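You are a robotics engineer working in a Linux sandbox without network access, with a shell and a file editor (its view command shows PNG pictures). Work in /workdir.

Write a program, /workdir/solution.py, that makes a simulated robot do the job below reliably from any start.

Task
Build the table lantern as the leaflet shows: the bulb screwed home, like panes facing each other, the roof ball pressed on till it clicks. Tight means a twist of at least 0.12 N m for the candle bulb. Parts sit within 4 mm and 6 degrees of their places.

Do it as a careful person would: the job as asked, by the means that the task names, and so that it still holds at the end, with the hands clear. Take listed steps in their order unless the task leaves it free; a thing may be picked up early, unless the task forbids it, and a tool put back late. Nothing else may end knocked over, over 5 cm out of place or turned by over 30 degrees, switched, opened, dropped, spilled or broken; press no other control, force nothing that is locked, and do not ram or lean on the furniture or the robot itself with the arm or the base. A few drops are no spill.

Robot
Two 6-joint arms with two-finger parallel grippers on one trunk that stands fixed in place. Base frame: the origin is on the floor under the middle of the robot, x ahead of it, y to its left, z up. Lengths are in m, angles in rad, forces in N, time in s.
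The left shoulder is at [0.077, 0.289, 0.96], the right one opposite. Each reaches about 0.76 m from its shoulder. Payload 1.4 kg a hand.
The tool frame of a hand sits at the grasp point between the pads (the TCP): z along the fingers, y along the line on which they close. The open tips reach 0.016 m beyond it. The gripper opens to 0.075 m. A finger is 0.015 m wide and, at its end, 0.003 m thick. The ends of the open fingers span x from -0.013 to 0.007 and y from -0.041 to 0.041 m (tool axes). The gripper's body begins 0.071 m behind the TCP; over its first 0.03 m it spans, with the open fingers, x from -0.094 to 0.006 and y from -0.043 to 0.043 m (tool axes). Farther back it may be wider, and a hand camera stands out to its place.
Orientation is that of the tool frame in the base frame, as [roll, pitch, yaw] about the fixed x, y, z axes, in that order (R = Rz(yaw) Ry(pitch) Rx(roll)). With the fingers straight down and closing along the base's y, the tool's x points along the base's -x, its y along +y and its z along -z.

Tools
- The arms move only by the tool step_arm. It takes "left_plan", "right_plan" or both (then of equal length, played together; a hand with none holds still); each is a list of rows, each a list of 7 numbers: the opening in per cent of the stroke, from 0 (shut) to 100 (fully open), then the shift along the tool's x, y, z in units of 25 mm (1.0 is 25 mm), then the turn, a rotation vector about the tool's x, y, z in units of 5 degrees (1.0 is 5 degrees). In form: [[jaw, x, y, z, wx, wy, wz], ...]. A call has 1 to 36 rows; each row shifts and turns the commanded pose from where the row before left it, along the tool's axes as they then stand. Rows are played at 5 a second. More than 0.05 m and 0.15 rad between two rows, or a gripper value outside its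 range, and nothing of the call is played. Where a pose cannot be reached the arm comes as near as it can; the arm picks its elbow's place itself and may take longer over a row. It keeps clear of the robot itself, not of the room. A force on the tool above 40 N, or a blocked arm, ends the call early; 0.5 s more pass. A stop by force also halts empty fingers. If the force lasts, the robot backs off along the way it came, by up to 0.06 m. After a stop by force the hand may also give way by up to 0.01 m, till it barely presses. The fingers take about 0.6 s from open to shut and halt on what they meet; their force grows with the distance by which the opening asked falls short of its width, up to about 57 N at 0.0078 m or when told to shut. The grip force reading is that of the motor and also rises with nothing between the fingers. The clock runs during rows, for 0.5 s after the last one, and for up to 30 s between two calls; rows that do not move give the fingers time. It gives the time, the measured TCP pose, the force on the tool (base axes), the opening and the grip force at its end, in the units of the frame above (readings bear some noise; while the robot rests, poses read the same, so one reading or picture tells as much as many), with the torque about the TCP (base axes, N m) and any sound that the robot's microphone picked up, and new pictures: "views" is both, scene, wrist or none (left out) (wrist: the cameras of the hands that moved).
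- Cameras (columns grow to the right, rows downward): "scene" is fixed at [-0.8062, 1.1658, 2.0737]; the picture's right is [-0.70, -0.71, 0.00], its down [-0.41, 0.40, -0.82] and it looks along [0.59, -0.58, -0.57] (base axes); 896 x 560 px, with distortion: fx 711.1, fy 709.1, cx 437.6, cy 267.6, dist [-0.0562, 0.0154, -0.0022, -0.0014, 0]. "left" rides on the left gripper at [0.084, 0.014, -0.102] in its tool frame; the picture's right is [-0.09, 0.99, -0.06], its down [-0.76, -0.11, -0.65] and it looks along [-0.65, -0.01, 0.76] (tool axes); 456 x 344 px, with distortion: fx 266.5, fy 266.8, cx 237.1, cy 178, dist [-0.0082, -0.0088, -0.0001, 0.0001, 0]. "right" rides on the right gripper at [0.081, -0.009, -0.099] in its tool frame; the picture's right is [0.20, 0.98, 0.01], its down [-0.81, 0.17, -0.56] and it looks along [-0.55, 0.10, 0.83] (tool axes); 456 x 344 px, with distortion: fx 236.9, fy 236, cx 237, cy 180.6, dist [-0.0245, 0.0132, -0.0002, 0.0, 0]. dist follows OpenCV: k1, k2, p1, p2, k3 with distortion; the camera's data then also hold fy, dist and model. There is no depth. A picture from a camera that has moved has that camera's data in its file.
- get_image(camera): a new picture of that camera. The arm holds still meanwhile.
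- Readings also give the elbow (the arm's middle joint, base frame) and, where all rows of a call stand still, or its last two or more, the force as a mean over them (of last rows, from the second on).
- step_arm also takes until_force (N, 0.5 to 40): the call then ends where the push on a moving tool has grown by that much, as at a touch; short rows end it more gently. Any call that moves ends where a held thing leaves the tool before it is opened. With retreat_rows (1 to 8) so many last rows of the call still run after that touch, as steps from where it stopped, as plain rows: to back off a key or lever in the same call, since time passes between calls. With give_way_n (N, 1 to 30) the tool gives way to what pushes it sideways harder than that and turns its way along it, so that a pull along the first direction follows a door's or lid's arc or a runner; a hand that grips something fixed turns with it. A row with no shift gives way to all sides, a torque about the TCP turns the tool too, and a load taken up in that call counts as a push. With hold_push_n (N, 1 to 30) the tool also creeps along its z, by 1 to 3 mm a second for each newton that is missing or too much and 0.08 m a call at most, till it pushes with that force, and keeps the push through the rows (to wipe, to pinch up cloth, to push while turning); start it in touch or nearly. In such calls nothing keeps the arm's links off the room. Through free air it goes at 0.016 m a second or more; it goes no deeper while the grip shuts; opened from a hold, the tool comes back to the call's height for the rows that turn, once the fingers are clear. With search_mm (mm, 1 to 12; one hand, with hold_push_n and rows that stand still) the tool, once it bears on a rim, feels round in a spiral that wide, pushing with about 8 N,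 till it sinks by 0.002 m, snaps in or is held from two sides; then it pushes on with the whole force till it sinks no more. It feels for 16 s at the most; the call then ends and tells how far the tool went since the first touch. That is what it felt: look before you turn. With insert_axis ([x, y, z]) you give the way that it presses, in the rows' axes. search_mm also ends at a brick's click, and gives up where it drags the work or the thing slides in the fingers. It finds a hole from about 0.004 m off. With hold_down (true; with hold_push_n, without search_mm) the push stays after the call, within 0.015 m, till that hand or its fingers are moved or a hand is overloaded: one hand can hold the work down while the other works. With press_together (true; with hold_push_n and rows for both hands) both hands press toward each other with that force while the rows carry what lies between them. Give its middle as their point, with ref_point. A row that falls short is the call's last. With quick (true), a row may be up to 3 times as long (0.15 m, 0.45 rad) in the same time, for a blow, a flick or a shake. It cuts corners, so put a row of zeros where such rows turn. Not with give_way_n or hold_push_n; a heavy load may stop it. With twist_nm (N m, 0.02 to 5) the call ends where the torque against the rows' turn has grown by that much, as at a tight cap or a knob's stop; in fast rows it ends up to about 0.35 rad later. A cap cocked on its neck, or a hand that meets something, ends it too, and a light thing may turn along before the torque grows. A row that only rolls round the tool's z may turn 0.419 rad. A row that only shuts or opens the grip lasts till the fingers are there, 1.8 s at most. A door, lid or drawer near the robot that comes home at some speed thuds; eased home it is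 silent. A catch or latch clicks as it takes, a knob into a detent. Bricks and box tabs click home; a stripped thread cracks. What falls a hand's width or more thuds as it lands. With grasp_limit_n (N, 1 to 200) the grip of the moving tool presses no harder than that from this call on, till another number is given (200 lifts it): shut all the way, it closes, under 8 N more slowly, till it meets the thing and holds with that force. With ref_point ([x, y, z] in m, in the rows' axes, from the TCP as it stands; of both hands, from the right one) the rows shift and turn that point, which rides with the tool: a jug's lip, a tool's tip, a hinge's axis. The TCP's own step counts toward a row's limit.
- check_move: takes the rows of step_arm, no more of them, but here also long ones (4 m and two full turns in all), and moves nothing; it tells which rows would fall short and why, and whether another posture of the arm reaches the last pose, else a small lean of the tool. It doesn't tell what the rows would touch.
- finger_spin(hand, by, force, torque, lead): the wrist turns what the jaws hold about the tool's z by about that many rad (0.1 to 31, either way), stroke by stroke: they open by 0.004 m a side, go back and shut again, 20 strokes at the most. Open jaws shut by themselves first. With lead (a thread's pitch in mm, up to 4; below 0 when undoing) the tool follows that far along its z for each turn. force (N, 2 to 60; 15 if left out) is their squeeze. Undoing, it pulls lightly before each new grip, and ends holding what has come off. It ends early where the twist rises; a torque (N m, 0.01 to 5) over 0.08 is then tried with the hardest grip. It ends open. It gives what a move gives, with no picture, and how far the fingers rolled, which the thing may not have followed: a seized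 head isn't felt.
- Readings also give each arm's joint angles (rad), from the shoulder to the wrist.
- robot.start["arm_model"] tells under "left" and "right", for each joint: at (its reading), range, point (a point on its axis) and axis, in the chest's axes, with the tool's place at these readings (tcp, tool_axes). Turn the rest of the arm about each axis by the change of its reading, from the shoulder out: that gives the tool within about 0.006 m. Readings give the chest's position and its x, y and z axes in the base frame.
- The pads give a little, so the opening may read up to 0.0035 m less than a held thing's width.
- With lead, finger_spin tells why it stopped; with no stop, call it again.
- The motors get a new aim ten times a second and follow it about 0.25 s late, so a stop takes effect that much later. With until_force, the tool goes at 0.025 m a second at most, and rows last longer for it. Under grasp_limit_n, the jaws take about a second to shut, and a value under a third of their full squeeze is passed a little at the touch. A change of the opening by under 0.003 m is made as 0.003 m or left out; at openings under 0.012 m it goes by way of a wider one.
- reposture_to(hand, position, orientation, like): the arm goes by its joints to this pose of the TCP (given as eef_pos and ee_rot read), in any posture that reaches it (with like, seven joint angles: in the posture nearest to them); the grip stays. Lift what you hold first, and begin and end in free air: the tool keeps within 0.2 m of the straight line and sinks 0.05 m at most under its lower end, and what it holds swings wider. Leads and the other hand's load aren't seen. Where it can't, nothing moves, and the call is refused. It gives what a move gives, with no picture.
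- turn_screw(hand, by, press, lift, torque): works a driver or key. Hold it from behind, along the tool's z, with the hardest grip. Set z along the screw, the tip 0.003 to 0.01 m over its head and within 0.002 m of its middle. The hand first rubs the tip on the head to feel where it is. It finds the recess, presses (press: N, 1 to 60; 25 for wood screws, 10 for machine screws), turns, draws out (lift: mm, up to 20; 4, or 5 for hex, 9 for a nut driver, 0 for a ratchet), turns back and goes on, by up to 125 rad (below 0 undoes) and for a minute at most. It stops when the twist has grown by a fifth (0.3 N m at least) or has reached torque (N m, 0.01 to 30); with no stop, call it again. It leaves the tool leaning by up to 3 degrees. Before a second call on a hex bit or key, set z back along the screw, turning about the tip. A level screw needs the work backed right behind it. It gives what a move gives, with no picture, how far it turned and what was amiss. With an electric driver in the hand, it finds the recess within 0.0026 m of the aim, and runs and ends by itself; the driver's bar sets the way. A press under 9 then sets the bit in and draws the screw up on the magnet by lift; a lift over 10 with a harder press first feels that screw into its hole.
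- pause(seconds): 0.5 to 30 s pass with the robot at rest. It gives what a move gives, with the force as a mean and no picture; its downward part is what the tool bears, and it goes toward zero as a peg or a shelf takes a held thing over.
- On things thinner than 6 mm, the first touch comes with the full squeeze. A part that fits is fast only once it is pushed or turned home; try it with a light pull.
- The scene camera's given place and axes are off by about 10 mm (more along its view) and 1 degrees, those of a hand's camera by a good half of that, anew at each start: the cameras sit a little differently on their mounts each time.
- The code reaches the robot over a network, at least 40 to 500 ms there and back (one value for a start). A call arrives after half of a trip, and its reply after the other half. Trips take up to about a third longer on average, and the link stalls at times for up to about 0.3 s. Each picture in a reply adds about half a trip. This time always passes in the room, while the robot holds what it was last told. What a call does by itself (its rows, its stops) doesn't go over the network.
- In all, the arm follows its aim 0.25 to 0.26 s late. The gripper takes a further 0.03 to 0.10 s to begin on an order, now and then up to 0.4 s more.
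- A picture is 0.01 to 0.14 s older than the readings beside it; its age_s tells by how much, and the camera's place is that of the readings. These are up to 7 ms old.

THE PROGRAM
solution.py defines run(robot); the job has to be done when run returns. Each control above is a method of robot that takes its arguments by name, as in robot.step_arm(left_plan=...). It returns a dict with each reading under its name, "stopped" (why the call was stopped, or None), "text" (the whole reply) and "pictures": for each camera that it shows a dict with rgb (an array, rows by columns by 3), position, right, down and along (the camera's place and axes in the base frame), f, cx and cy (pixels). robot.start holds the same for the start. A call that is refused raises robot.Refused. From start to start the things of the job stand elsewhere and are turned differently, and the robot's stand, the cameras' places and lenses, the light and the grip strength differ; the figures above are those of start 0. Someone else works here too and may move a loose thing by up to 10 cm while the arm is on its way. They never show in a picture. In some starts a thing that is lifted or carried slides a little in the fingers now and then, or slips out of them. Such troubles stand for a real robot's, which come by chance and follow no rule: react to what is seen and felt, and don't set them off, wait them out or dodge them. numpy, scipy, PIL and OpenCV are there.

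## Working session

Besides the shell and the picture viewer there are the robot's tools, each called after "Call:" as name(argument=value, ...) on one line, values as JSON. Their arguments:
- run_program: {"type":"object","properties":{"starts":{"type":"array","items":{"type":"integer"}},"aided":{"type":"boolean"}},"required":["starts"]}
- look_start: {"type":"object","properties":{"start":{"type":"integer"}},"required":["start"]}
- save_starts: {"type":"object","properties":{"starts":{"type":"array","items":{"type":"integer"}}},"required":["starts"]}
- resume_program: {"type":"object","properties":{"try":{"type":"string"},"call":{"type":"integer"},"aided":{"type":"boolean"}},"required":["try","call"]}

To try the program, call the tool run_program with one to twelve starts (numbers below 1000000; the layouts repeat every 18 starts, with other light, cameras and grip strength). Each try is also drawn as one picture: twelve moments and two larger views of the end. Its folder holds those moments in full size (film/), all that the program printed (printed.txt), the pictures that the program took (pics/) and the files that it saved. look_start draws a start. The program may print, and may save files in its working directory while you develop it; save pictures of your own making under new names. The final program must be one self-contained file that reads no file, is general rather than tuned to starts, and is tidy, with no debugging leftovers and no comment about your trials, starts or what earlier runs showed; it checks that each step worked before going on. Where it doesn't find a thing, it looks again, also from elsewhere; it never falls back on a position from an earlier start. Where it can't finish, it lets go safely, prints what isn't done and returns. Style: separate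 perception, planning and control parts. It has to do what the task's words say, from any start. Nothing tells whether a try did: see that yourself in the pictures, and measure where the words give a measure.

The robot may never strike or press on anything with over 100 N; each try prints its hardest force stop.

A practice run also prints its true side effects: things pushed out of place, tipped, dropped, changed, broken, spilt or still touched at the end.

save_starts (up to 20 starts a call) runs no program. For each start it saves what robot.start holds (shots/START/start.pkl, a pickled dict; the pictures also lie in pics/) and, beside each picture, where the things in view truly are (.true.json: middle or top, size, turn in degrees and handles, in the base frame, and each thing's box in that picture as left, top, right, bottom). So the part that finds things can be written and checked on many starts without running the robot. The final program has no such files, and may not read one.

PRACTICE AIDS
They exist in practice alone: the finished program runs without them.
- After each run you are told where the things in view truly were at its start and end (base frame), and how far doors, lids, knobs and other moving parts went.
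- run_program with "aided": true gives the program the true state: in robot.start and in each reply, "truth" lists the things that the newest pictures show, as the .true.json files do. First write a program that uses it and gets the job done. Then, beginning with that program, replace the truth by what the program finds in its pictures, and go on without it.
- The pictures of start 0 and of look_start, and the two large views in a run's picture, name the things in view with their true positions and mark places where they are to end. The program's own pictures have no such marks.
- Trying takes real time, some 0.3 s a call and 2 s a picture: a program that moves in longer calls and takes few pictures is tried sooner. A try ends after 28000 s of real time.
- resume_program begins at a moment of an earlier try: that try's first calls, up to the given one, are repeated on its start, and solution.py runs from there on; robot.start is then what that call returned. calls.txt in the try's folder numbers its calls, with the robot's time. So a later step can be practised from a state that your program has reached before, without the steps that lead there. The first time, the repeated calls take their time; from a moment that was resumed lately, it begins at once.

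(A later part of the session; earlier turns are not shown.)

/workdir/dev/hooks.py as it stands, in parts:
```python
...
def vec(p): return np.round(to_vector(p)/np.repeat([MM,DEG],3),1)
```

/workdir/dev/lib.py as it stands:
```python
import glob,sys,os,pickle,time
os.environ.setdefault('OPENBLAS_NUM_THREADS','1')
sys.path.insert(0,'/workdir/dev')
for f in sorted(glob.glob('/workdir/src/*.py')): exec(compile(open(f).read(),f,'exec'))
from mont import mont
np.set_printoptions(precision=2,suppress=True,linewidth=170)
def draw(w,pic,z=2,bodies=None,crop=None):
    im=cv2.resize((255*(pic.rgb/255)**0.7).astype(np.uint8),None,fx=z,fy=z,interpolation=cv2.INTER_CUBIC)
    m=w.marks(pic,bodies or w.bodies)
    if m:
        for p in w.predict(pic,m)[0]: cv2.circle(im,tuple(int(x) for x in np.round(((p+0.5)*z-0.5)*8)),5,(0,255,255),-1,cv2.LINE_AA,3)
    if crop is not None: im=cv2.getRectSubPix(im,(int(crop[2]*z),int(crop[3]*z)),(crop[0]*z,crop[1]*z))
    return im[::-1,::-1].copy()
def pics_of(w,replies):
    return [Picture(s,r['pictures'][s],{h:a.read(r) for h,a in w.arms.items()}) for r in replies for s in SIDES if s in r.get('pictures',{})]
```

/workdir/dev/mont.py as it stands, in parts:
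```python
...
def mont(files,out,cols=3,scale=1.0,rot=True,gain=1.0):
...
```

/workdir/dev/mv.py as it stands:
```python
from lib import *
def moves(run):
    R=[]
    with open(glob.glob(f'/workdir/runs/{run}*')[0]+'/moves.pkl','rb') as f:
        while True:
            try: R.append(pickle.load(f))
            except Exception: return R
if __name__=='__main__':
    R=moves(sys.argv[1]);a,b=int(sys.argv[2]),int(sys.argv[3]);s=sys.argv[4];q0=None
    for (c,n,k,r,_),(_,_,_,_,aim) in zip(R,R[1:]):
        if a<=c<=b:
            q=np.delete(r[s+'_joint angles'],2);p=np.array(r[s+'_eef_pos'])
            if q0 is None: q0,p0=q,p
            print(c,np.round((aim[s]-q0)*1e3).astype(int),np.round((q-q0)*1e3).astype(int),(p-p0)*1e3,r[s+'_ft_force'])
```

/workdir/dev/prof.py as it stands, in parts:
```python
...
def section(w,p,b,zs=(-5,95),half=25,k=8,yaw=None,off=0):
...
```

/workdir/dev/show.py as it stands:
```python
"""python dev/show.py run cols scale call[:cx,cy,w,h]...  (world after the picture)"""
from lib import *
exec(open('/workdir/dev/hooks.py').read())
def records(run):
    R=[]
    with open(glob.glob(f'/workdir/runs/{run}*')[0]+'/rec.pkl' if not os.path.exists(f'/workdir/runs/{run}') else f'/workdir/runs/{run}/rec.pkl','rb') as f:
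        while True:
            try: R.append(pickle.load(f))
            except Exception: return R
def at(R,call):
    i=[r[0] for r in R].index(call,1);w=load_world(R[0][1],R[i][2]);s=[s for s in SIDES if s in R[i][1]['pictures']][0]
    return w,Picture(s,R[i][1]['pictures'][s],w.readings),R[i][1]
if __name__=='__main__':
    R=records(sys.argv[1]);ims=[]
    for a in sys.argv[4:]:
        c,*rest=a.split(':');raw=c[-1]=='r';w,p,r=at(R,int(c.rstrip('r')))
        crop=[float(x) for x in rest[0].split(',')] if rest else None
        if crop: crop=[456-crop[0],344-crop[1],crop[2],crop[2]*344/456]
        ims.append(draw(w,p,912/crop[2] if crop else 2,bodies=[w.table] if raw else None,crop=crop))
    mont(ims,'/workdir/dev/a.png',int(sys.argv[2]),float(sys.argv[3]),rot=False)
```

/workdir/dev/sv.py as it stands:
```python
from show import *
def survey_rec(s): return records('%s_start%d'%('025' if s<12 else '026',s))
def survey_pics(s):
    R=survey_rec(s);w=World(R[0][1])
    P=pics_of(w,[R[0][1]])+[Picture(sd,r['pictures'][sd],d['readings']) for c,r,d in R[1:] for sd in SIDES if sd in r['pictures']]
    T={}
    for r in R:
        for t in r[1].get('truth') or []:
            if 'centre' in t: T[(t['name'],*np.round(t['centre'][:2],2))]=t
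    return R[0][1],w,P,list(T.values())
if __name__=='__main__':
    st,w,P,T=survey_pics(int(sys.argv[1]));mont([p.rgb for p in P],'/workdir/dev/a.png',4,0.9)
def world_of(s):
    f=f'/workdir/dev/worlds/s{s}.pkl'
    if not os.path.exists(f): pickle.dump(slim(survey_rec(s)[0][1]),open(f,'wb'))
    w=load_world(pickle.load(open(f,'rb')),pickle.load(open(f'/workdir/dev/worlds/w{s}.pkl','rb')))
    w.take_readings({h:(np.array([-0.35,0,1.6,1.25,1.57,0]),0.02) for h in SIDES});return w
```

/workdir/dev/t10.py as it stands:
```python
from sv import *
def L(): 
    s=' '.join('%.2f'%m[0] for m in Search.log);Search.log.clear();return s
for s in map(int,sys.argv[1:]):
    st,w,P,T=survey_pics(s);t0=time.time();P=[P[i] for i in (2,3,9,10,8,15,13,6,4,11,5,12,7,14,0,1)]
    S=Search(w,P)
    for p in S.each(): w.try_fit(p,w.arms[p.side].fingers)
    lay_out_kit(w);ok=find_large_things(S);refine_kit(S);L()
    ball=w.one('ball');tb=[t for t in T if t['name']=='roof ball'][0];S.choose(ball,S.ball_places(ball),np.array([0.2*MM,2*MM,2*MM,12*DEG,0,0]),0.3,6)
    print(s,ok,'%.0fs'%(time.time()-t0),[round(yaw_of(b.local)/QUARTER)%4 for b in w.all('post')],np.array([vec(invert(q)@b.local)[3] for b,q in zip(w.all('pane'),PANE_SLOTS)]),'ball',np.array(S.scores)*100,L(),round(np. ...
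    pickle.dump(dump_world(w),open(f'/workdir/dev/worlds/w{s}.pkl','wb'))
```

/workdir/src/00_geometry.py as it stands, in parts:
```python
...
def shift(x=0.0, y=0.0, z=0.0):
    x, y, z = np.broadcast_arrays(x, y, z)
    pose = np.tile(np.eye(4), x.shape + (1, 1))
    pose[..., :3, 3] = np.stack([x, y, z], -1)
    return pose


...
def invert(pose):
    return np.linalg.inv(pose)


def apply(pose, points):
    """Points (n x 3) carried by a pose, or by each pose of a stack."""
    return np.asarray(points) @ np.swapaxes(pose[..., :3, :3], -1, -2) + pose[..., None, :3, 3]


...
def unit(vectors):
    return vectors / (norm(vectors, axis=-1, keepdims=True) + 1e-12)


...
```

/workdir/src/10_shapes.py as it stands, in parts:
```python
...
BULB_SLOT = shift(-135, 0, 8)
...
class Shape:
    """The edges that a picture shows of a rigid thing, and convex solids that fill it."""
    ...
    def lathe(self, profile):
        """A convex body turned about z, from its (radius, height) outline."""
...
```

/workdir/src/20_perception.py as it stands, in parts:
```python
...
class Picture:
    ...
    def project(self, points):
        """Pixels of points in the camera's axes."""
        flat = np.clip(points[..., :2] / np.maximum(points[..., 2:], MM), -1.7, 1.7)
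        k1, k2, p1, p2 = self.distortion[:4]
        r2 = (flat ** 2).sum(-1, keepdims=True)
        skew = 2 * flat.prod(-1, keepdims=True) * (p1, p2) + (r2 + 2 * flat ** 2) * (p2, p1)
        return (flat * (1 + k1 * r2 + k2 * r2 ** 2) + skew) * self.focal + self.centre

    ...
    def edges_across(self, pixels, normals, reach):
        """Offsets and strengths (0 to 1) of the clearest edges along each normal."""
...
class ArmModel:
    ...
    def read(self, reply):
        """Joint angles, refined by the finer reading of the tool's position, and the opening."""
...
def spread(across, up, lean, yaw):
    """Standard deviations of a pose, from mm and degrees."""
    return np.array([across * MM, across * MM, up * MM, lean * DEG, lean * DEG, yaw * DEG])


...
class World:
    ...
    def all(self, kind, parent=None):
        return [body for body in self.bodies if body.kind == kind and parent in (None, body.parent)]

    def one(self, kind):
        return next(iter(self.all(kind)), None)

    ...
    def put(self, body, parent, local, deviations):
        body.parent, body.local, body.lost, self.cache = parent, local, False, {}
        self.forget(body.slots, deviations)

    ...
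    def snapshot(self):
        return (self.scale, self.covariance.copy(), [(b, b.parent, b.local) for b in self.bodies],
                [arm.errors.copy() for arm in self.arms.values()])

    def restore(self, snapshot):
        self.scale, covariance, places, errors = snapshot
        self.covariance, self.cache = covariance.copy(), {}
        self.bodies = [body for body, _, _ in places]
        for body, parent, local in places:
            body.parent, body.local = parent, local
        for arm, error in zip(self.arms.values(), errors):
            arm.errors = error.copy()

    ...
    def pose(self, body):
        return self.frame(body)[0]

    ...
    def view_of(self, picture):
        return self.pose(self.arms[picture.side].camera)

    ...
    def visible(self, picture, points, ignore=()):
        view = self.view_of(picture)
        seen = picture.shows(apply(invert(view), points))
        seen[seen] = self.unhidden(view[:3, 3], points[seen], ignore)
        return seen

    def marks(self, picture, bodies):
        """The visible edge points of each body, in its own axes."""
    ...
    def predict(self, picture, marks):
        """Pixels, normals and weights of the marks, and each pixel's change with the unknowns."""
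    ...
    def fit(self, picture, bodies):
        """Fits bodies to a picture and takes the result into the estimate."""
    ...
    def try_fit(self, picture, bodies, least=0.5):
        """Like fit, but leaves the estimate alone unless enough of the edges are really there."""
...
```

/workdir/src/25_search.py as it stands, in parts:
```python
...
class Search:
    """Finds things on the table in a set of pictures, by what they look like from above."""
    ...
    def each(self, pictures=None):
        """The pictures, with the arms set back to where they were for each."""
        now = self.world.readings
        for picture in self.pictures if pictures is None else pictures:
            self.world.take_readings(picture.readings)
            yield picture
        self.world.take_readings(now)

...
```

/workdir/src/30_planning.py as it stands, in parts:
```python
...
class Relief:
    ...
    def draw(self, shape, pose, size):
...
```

```bash
cd /workdir/dev && python -c "
from show import *
R=records('024_start0')
for t in R[-1][1]['truth']:
    if t['name'] in('candle bulb','roof ball','copper roof'): print(t)
print(R[-1][1].keys())
import mv
"; grep -h "twist" -A3 ../runs/01[5-7]*/log.txt | grep "TRUTH\|stopped" | cut -c1-200 | tail -6;  python -c "
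import pickle
f=open('/workdir/runs/024_start0/moves.pkl','rb');r=pickle.load(f)[3];print(list(r));print(r['text'])"; ls ../runs/024_start0 | head -20
```

```text
{'name': 'copper roof', 'centre': [0.35, -0.014, 0.916], 'size': [0.117, 0.117, 0.059], 'yaw': -93.0, 'tilt': 0, 'foot_top_z': [0.887, 0.946]}
{'name': 'roof ball', 'centre': [0.544, -0.073, 0.748], 'size': [0.02, 0.02, 0.027], 'yaw': -46.0, 'tilt': 86, 'foot_top_z': [0.736, 0.76]}
dict_keys(['stopped', 'text', 'taken', 'truth', 'pictures'])
[170]    . step_arm l 12 {'twist_nm': 0.2} t495 [345.2 -22.7 837.3] [-1.2, 2.5, 0.3] [0.01, 0.11, -0.09] w32.6 10.9 stopped in row 9 (left hand): the torque grew by the amount asked; the commanded pos
[175]    . step_arm l 11 {'twist_nm': 0.2} t508 [346.9 -25.2 835.3] [0.4, -1.0, 0.6] [0.01, 0.03, -0.05] w32.3 10.1 stopped in row 4 (left hand): the torque grew by the amount asked; the commanded pos
['stopped', 'text', 't', 'left_eef_pos', 'left_ee_rot', 'left_ft_force', 'left_wrist_torque', 'left_gripper_width', 'left_grip_force', 'left_joint angles', 'left_elbow', 'right_eef_pos', 'right_ee_rot', 'right_ft_force', 'right_wrist_torque', 'right_gripper_width', 'right_grip_force', 'right_joint angles', 'right_elbow', "left joints allow a turn about the tool's z of", 'chest position', 'chest axes']
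t: 1109.1
left_eef_pos: [0.3477, 0.3933, 1.0394]
left_ee_rot: [-3.133, 0.345, -2.77]
left_ft_force: [-3.0, -1.3, -2.5]
left_wrist_torque: [0.0, -0.02, -0.05]
left_gripper_width: 0.0
left_grip_force: 41.1
left_joint angles: [-0.316, -0.012, 0.0, 1.599, 1.21, 1.581, 0.052]
left_elbow: [0.0762, 0.3052, 1.224]
right_eef_pos: [0.3225, 0.028, 0.9168]
right_ee_rot: [-3.133, 0.499, 3.035]
right_ft_force: [0.8, -1.9, -1.9]
right_wrist_torque: [0.06, 0.03, 0.03]
right_gripper_width: 0.0138
right_grip_force: 0.0
right_joint angles: [0.984, 0.449, 0.0, 1.529, 0.925, 2.014, 1.038]
right_elbow: [0.1339, -0.1881, 1.1981]
left joints allow a turn about the tool's z of: [2.269, -2.094]
chest position: [0.0001, 0.0002, 0.96]
chest axes: [[1.0, 0.0, 0.0], [0.0, 1.0, 0.0], [0.0, 0.0, 1.0]]
calls.txt
ck_frame.pkl
ck_frame_over.pkl
ck_pane_3.pkl
ck_pane_4.pkl
ck_roof.pkl
ck_roof_over.pkl
film
film.png
log.txt
moves.pkl
pics
printed.txt
rec.pkl
solution.py
```

```bash
cd /workdir/dev && cat > t14.py <<'E'
from show import *
ims=[]
for run in ('014_start0','017_start0','020_start0'):
    R=records(run);L=[]
    for r in R[1:]:
        w,p,_=at(R,r[0]);b=w.one('bulb');c=apply(w.pose(b),[(0,0,0.045)]);v=apply(invert(w.view_of(p)),c)
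        pts=apply(w.pose(b),[(0,0,z) for z in (.03,.05,.08)])
        if w.visible(p,pts,[b]).all(): L.append((norm(v)+0.3*abs(unit(w.view_of(p)[:3,3]-c[0])[2]),w,p,v,r[0]))
    for _,w,p,v,c in sorted(L,key=lambda l:l[0])[:4:2]:
        x,y=p.project(v)[0];s=28/norm(v);print(run,c)
        ims+=[cv2.resize(draw(w,p,400/s,bodies=B,crop=(x,y,s,s)),(400,400)) for B in ([w.table],[w.one('bulb')])]
mont(ims,'a.png',4,1,rot=False)
E
python t14.py
```

```text
014_start0 97
014_start0 90
```

View /workdir/dev/a.png

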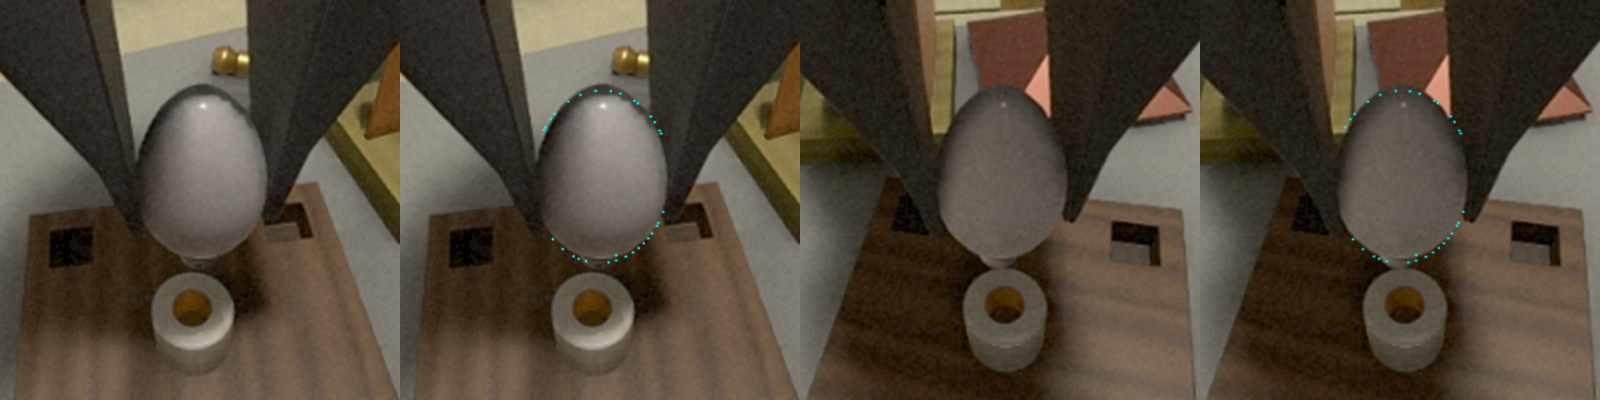

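```bash
cd /workdir/dev && head -22 prof.py | cut -c1-220; grep -n "look right" ../runs/014_start0/log.txt ../runs/016_start0/log.txt | cut -c1-50 | tail -16 | tr '\n' ' '
```

```text
from show import *
def section(w,p,b,zs=(-5,95),half=25,k=8,yaw=None,off=0):
    T=w.pose(b);eye=to_local(T,w.view_of(p)[:3,3]);a=np.arctan2(eye[1],eye[0])+QUARTER if yaw is None else yaw
    u,z=np.meshgrid(np.arange(-half*k,half*k)/k,np.arange(zs[1]*k,zs[0]*k,-1)/k)
    X=np.dstack([u*np.cos(a)+off*np.sin(a),u*np.sin(a)-off*np.cos(a),z])*w.scale
    px=p.project(apply(invert(w.view_of(p))@T,X.reshape(-1,3))).reshape(*u.shape,2).astype(np.float32)
    im=cv2.remap(p.rgb,px,None,cv2.INTER_CUBIC);im=(255*np.clip(im/np.percentile(im,99),0,1)**0.8).astype(np.uint8)
    for zz in range(0,zs[1],10):
        y=int((zs[1]-zz)*k);cv2.putText(im,str(zz),(0,y),0,0.4,(255,0,0))
        for uu in range(-half//5*5,half+1,5): cv2.circle(im,(int((uu+half)*k),y),1,(255,0,0),-1)
    for r,h,_,_ in b.shape.rings[::2]:
        for s in (1,-1): cv2.circle(im,(int((s*r+half)*k),int((zs[1]-h)*k)),1,(0,255,255),-1)
    return im
def plan(w,p,b,z,half=14,k=14,c=(0,0),step=5):
    x,y=np.meshgrid(np.arange(-half*k,half*k)/k,np.arange(half*k,-half*k,-1)/k)
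    X=np.dstack([x+c[0],y+c[1],x*0+z])*w.scale
    px=p.project(apply(invert(w.view_of(p))@w.pose(b),X.reshape(-1,3))).reshape(*x.shape,2).astype(np.float32)
    im=cv2.remap(p.rgb,px,None,cv2.INTER_CUBIC);im=(255*np.clip(im/np.percentile(im,99),0,1)**1.5).astype(np.uint8)
    for u in range(-half//step*step,half+1,step):
        for v in range(-half//step*step,half+1,step): cv2.circle(im,(int((u+half)*k),int((half-v)*k)),1,(255,0,0),-1)
    return im
def settled(R,c):
../runs/014_start0/log.txt:3:[59] look right pane  ../runs/014_start0/log.txt:5:[61] look right pane  ../runs/014_start0/log.txt:7:[63] look right pane  ../runs/014_start0/log.txt:9:[65] look right pane  ../runs/014_start0/log.txt:37:[86] look right plin ../runs/014_start0/log.txt:46:[93] look right plin ../runs/014_start0/log.txt:54:[99] look right plin ../runs/016_start0/log.txt:15:[128] look right pos ../runs/016_start0/log.txt:31:[137] look right pos ../runs/016_start0/log.txt:47:[146] look right pos ../runs/016_start0/log.txt:63:[155] look right pos ../runs/016_start0/log.txt:79:[164] look right pos ../runs/016_start0/log.txt:93:[172] look right pos ../runs/016_start0/log.txt:102:[177] look right po 
```

```bash
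cd /workdir/dev && cat > t14.py <<'E'
from prof import *
ims=[]
for run,cs in (('014_start0',(86,93,99)),('016_start0',(128,177))):
    R=records(run)
    for c in cs:
        w,p,_=at(R,c);b=w.one('bulb');w.try_fit(p,[x for x in w.bodies if x.in_kit and x is not b])
        if c==177: w.put(b,w.one('plinth'),shift(z=43),spread(1,1,1,1))
        elif c==128: w.put(b,w.one('plinth'),shift(z=48),spread(1,1,1,1))
        else: w.try_fit(p,[b],0.2)
        ims.append(section(w,p,b,half=22,k=7))
mont(ims,'a.png',5,1,rot=False)
E
python t14.py
```

```text
(no output)
```

View /workdir/dev/a.png

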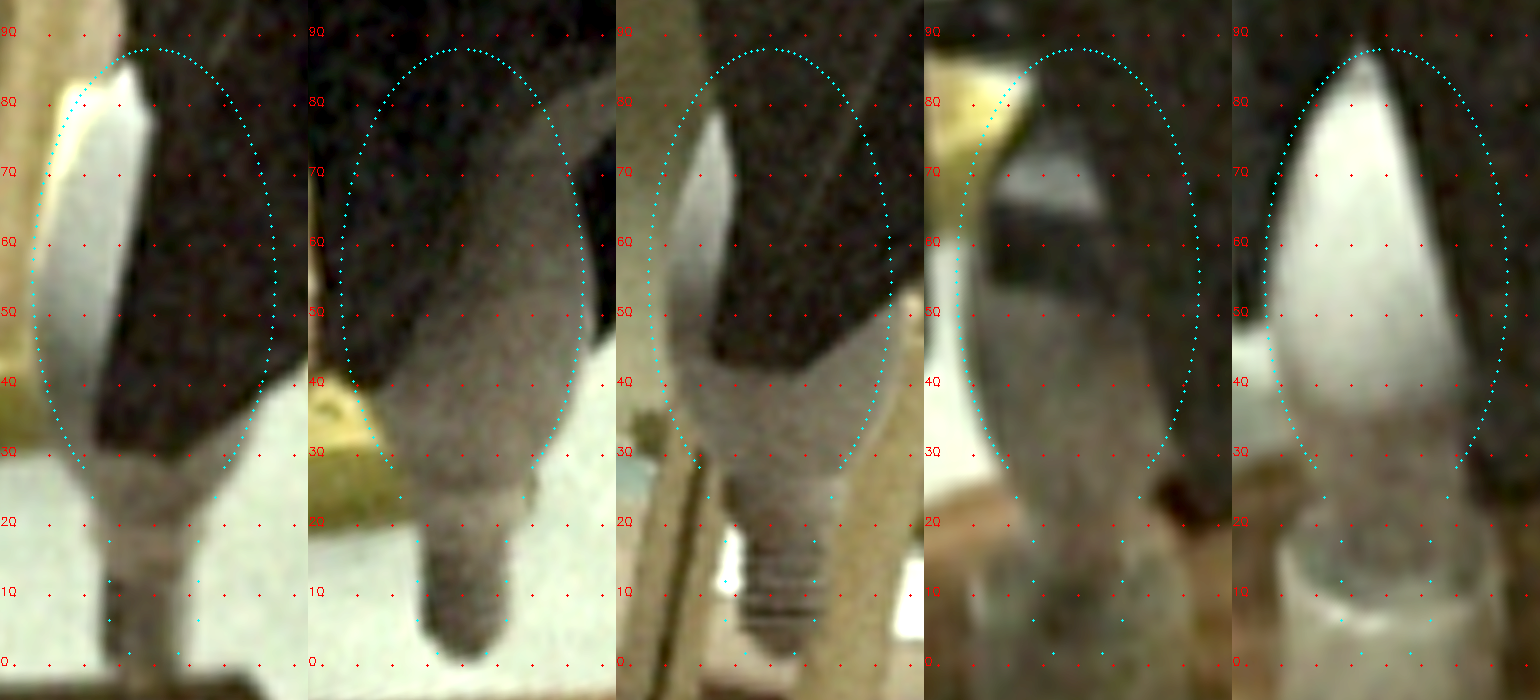

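```bash
cd /workdir && python - <<'E'
p='/workdir/src/20_perception.py';s=open(p).read()
s=s.replace("[(b, b.parent, b.local) for b in self.bodies],","[(b, b.parent, b.local, b.lost) for b in self.bodies],")
s=s.replace('''        self.bodies = [body for body, _, _ in places]
        for body, parent, local in places:
            body.parent, body.local = parent, local''','''        self.bodies = [place[0] for place in places]
        for body, *place in places:
            body.parent, body.local, body.lost = place''')
open(p,'w').write(s)
E
cd dev; (python t10.py 2 & python t10.py 10; wait) | cut -c1-60
cat > t14.py <<'E'
from sv import *
from scipy.optimize import least_squares
def egg(R,zc,h,k,bottom=27):
    u=np.sin(np.linspace(np.arcsin((bottom-zc)/h),1.55,100));return np.c_[R*np.sqrt(1-u*u)*(1-k*u),zc+h*u]
D=[]
for s in range(18):
    st,_,P,T=survey_pics(s);w=world_of(s);S=Search(w,P);b=w.one('bulb')
    am={p:sum(len(m.points) for m in w.marks(p,[b]))/norm((w.view_of(p)-w.pose(b))[:3,3]) for p in S.each()}
    D.append((w,Search(w,sorted(P,key=am.get)[-5:]),w.snapshot()))
x=np.array([17.3,55,33,0.])
for it in range(5):
    sh=Shape().lathe([(2.5,0.5),(6.3,5),(6.3,19)]).lathe([(8.5,21),(9,27)]).lathe(egg(*x));rows=[];sc=[]
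    for w,S,sn in D:
        w.restore(sn);b=w.one('bulb');b.shape=sh;w.put(b,b.parent,BULB_SLOT,spread(1,.2,4,0));sc.append(S.fit([b],None,0.2).share)
        for p in S.each():
            m=w.marks(p,[b])
            if not m: continue
            px,n,wt,_=w.predict(p,m);o,st=p.edges_across(px,n,3);j=(st/(1+o**2/4)).argmax(1);o=o[range(len(o)),j];ok=st[range(len(o)),j]>0.5
            c=apply(invert(w.view_of(p))@w.pose(b),[(0,0,.055)]);sg=np.sign(((px-p.project(c))*n).sum(1))
            rows.append(np.c_[m[0].points[:,2],o*sg*c[0,2]/p.focal[0]/w.scale][ok])
    rows=np.concatenate(rows);e=egg(*x);t=unit(np.gradient(e,axis=0));nn=t[:,::-1]*(1,-1);pts=[]
    for i in range(5,100,9):
        k=(rows[:,0]>=e[i-5,1])&(rows[:,0]<e[min(i+4,99),1])
        if k.sum()>30: pts.append(np.r_[e[i]+nn[i]*np.median(rows[k,1]),np.median(rows[k,1])])
    pts=np.array(pts)
    def res(x):
        e=egg(*x,bottom=x[1]-x[2]+1);t=unit(np.gradient(e,axis=0));i=norm(pts[:,None,:2]-e,axis=2).argmin(1);return np.r_[((pts[:,:2]-e[i])*t[i,::-1]*(1,-1)).sum(1),0.3*(x[1]+x[2]-88)]
    print(x,np.mean(sc).round(2),pts[:,2]);x=least_squares(res,x).x
print(x,pts[:,1],np.array([vec(invert(BULB_SLOT)@w.one('bulb').local)/[1e3,1e3,1e3,1,1,1] for w,_,_ in D[:6]]))
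E
python t14.py
```

```text
10 True 25s [3, 0, 2, 3] [-3.   2.9  2.9 -3.1] ball [5.99 0.
2 True 30s [3, 0, 2, 3] [-3.1  2.7  2.7 -3.1] ball [4.7  1.3
[17.3 55.  33.   0. ] 0.68 [ 0.2   0.18  0.29  0.01 -0.4  -1.08 -1.4  -1.26 -0.63  0.02]
[16.76 56.05 32.82  0.16] 0.85 [ 0.21 -0.    0.11  0.2   0.11 -0.13 -0.35 -0.47 -0.39 -0.2 ]
[16.74 55.99 32.56  0.19] 0.86 [ 0.31 -0.03  0.03  0.1   0.02 -0.02 -0.18 -0.2  -0.12  0.03]
[16.71 55.81 32.68  0.2 ] 0.86 [ 0.07 -0.18  0.05  0.12  0.08  0.02 -0.06 -0.09 -0.07  0.12]
[16.73 55.9  32.61  0.21] 0.86 [ 0.19 -0.17 -0.01  0.09  0.04  0.04 -0.05 -0.09 -0.03  0.11]
[16.73 55.81 32.68  0.2 ] [29.15 34.56 40.96 48.27 56.03 63.78 71.05 77.45 82.67 86.42] [[-0.27  0.04 -0.01 -0.3  -0.2  -0.  ]
 [-0.37  0.09  0.05 -0.4  -0.   -0.  ]
 [-0.29 -0.14 -0.01 -0.1  -0.    0.  ]
 [-0.29 -0.07  0.01 -0.4  -0.1  -0.  ]
 [-0.26  0.   -0.01 -0.3  -0.3  -0.  ]
 [-0.21 -0.05 -0.    0.   -0.3   0.  ]]
```

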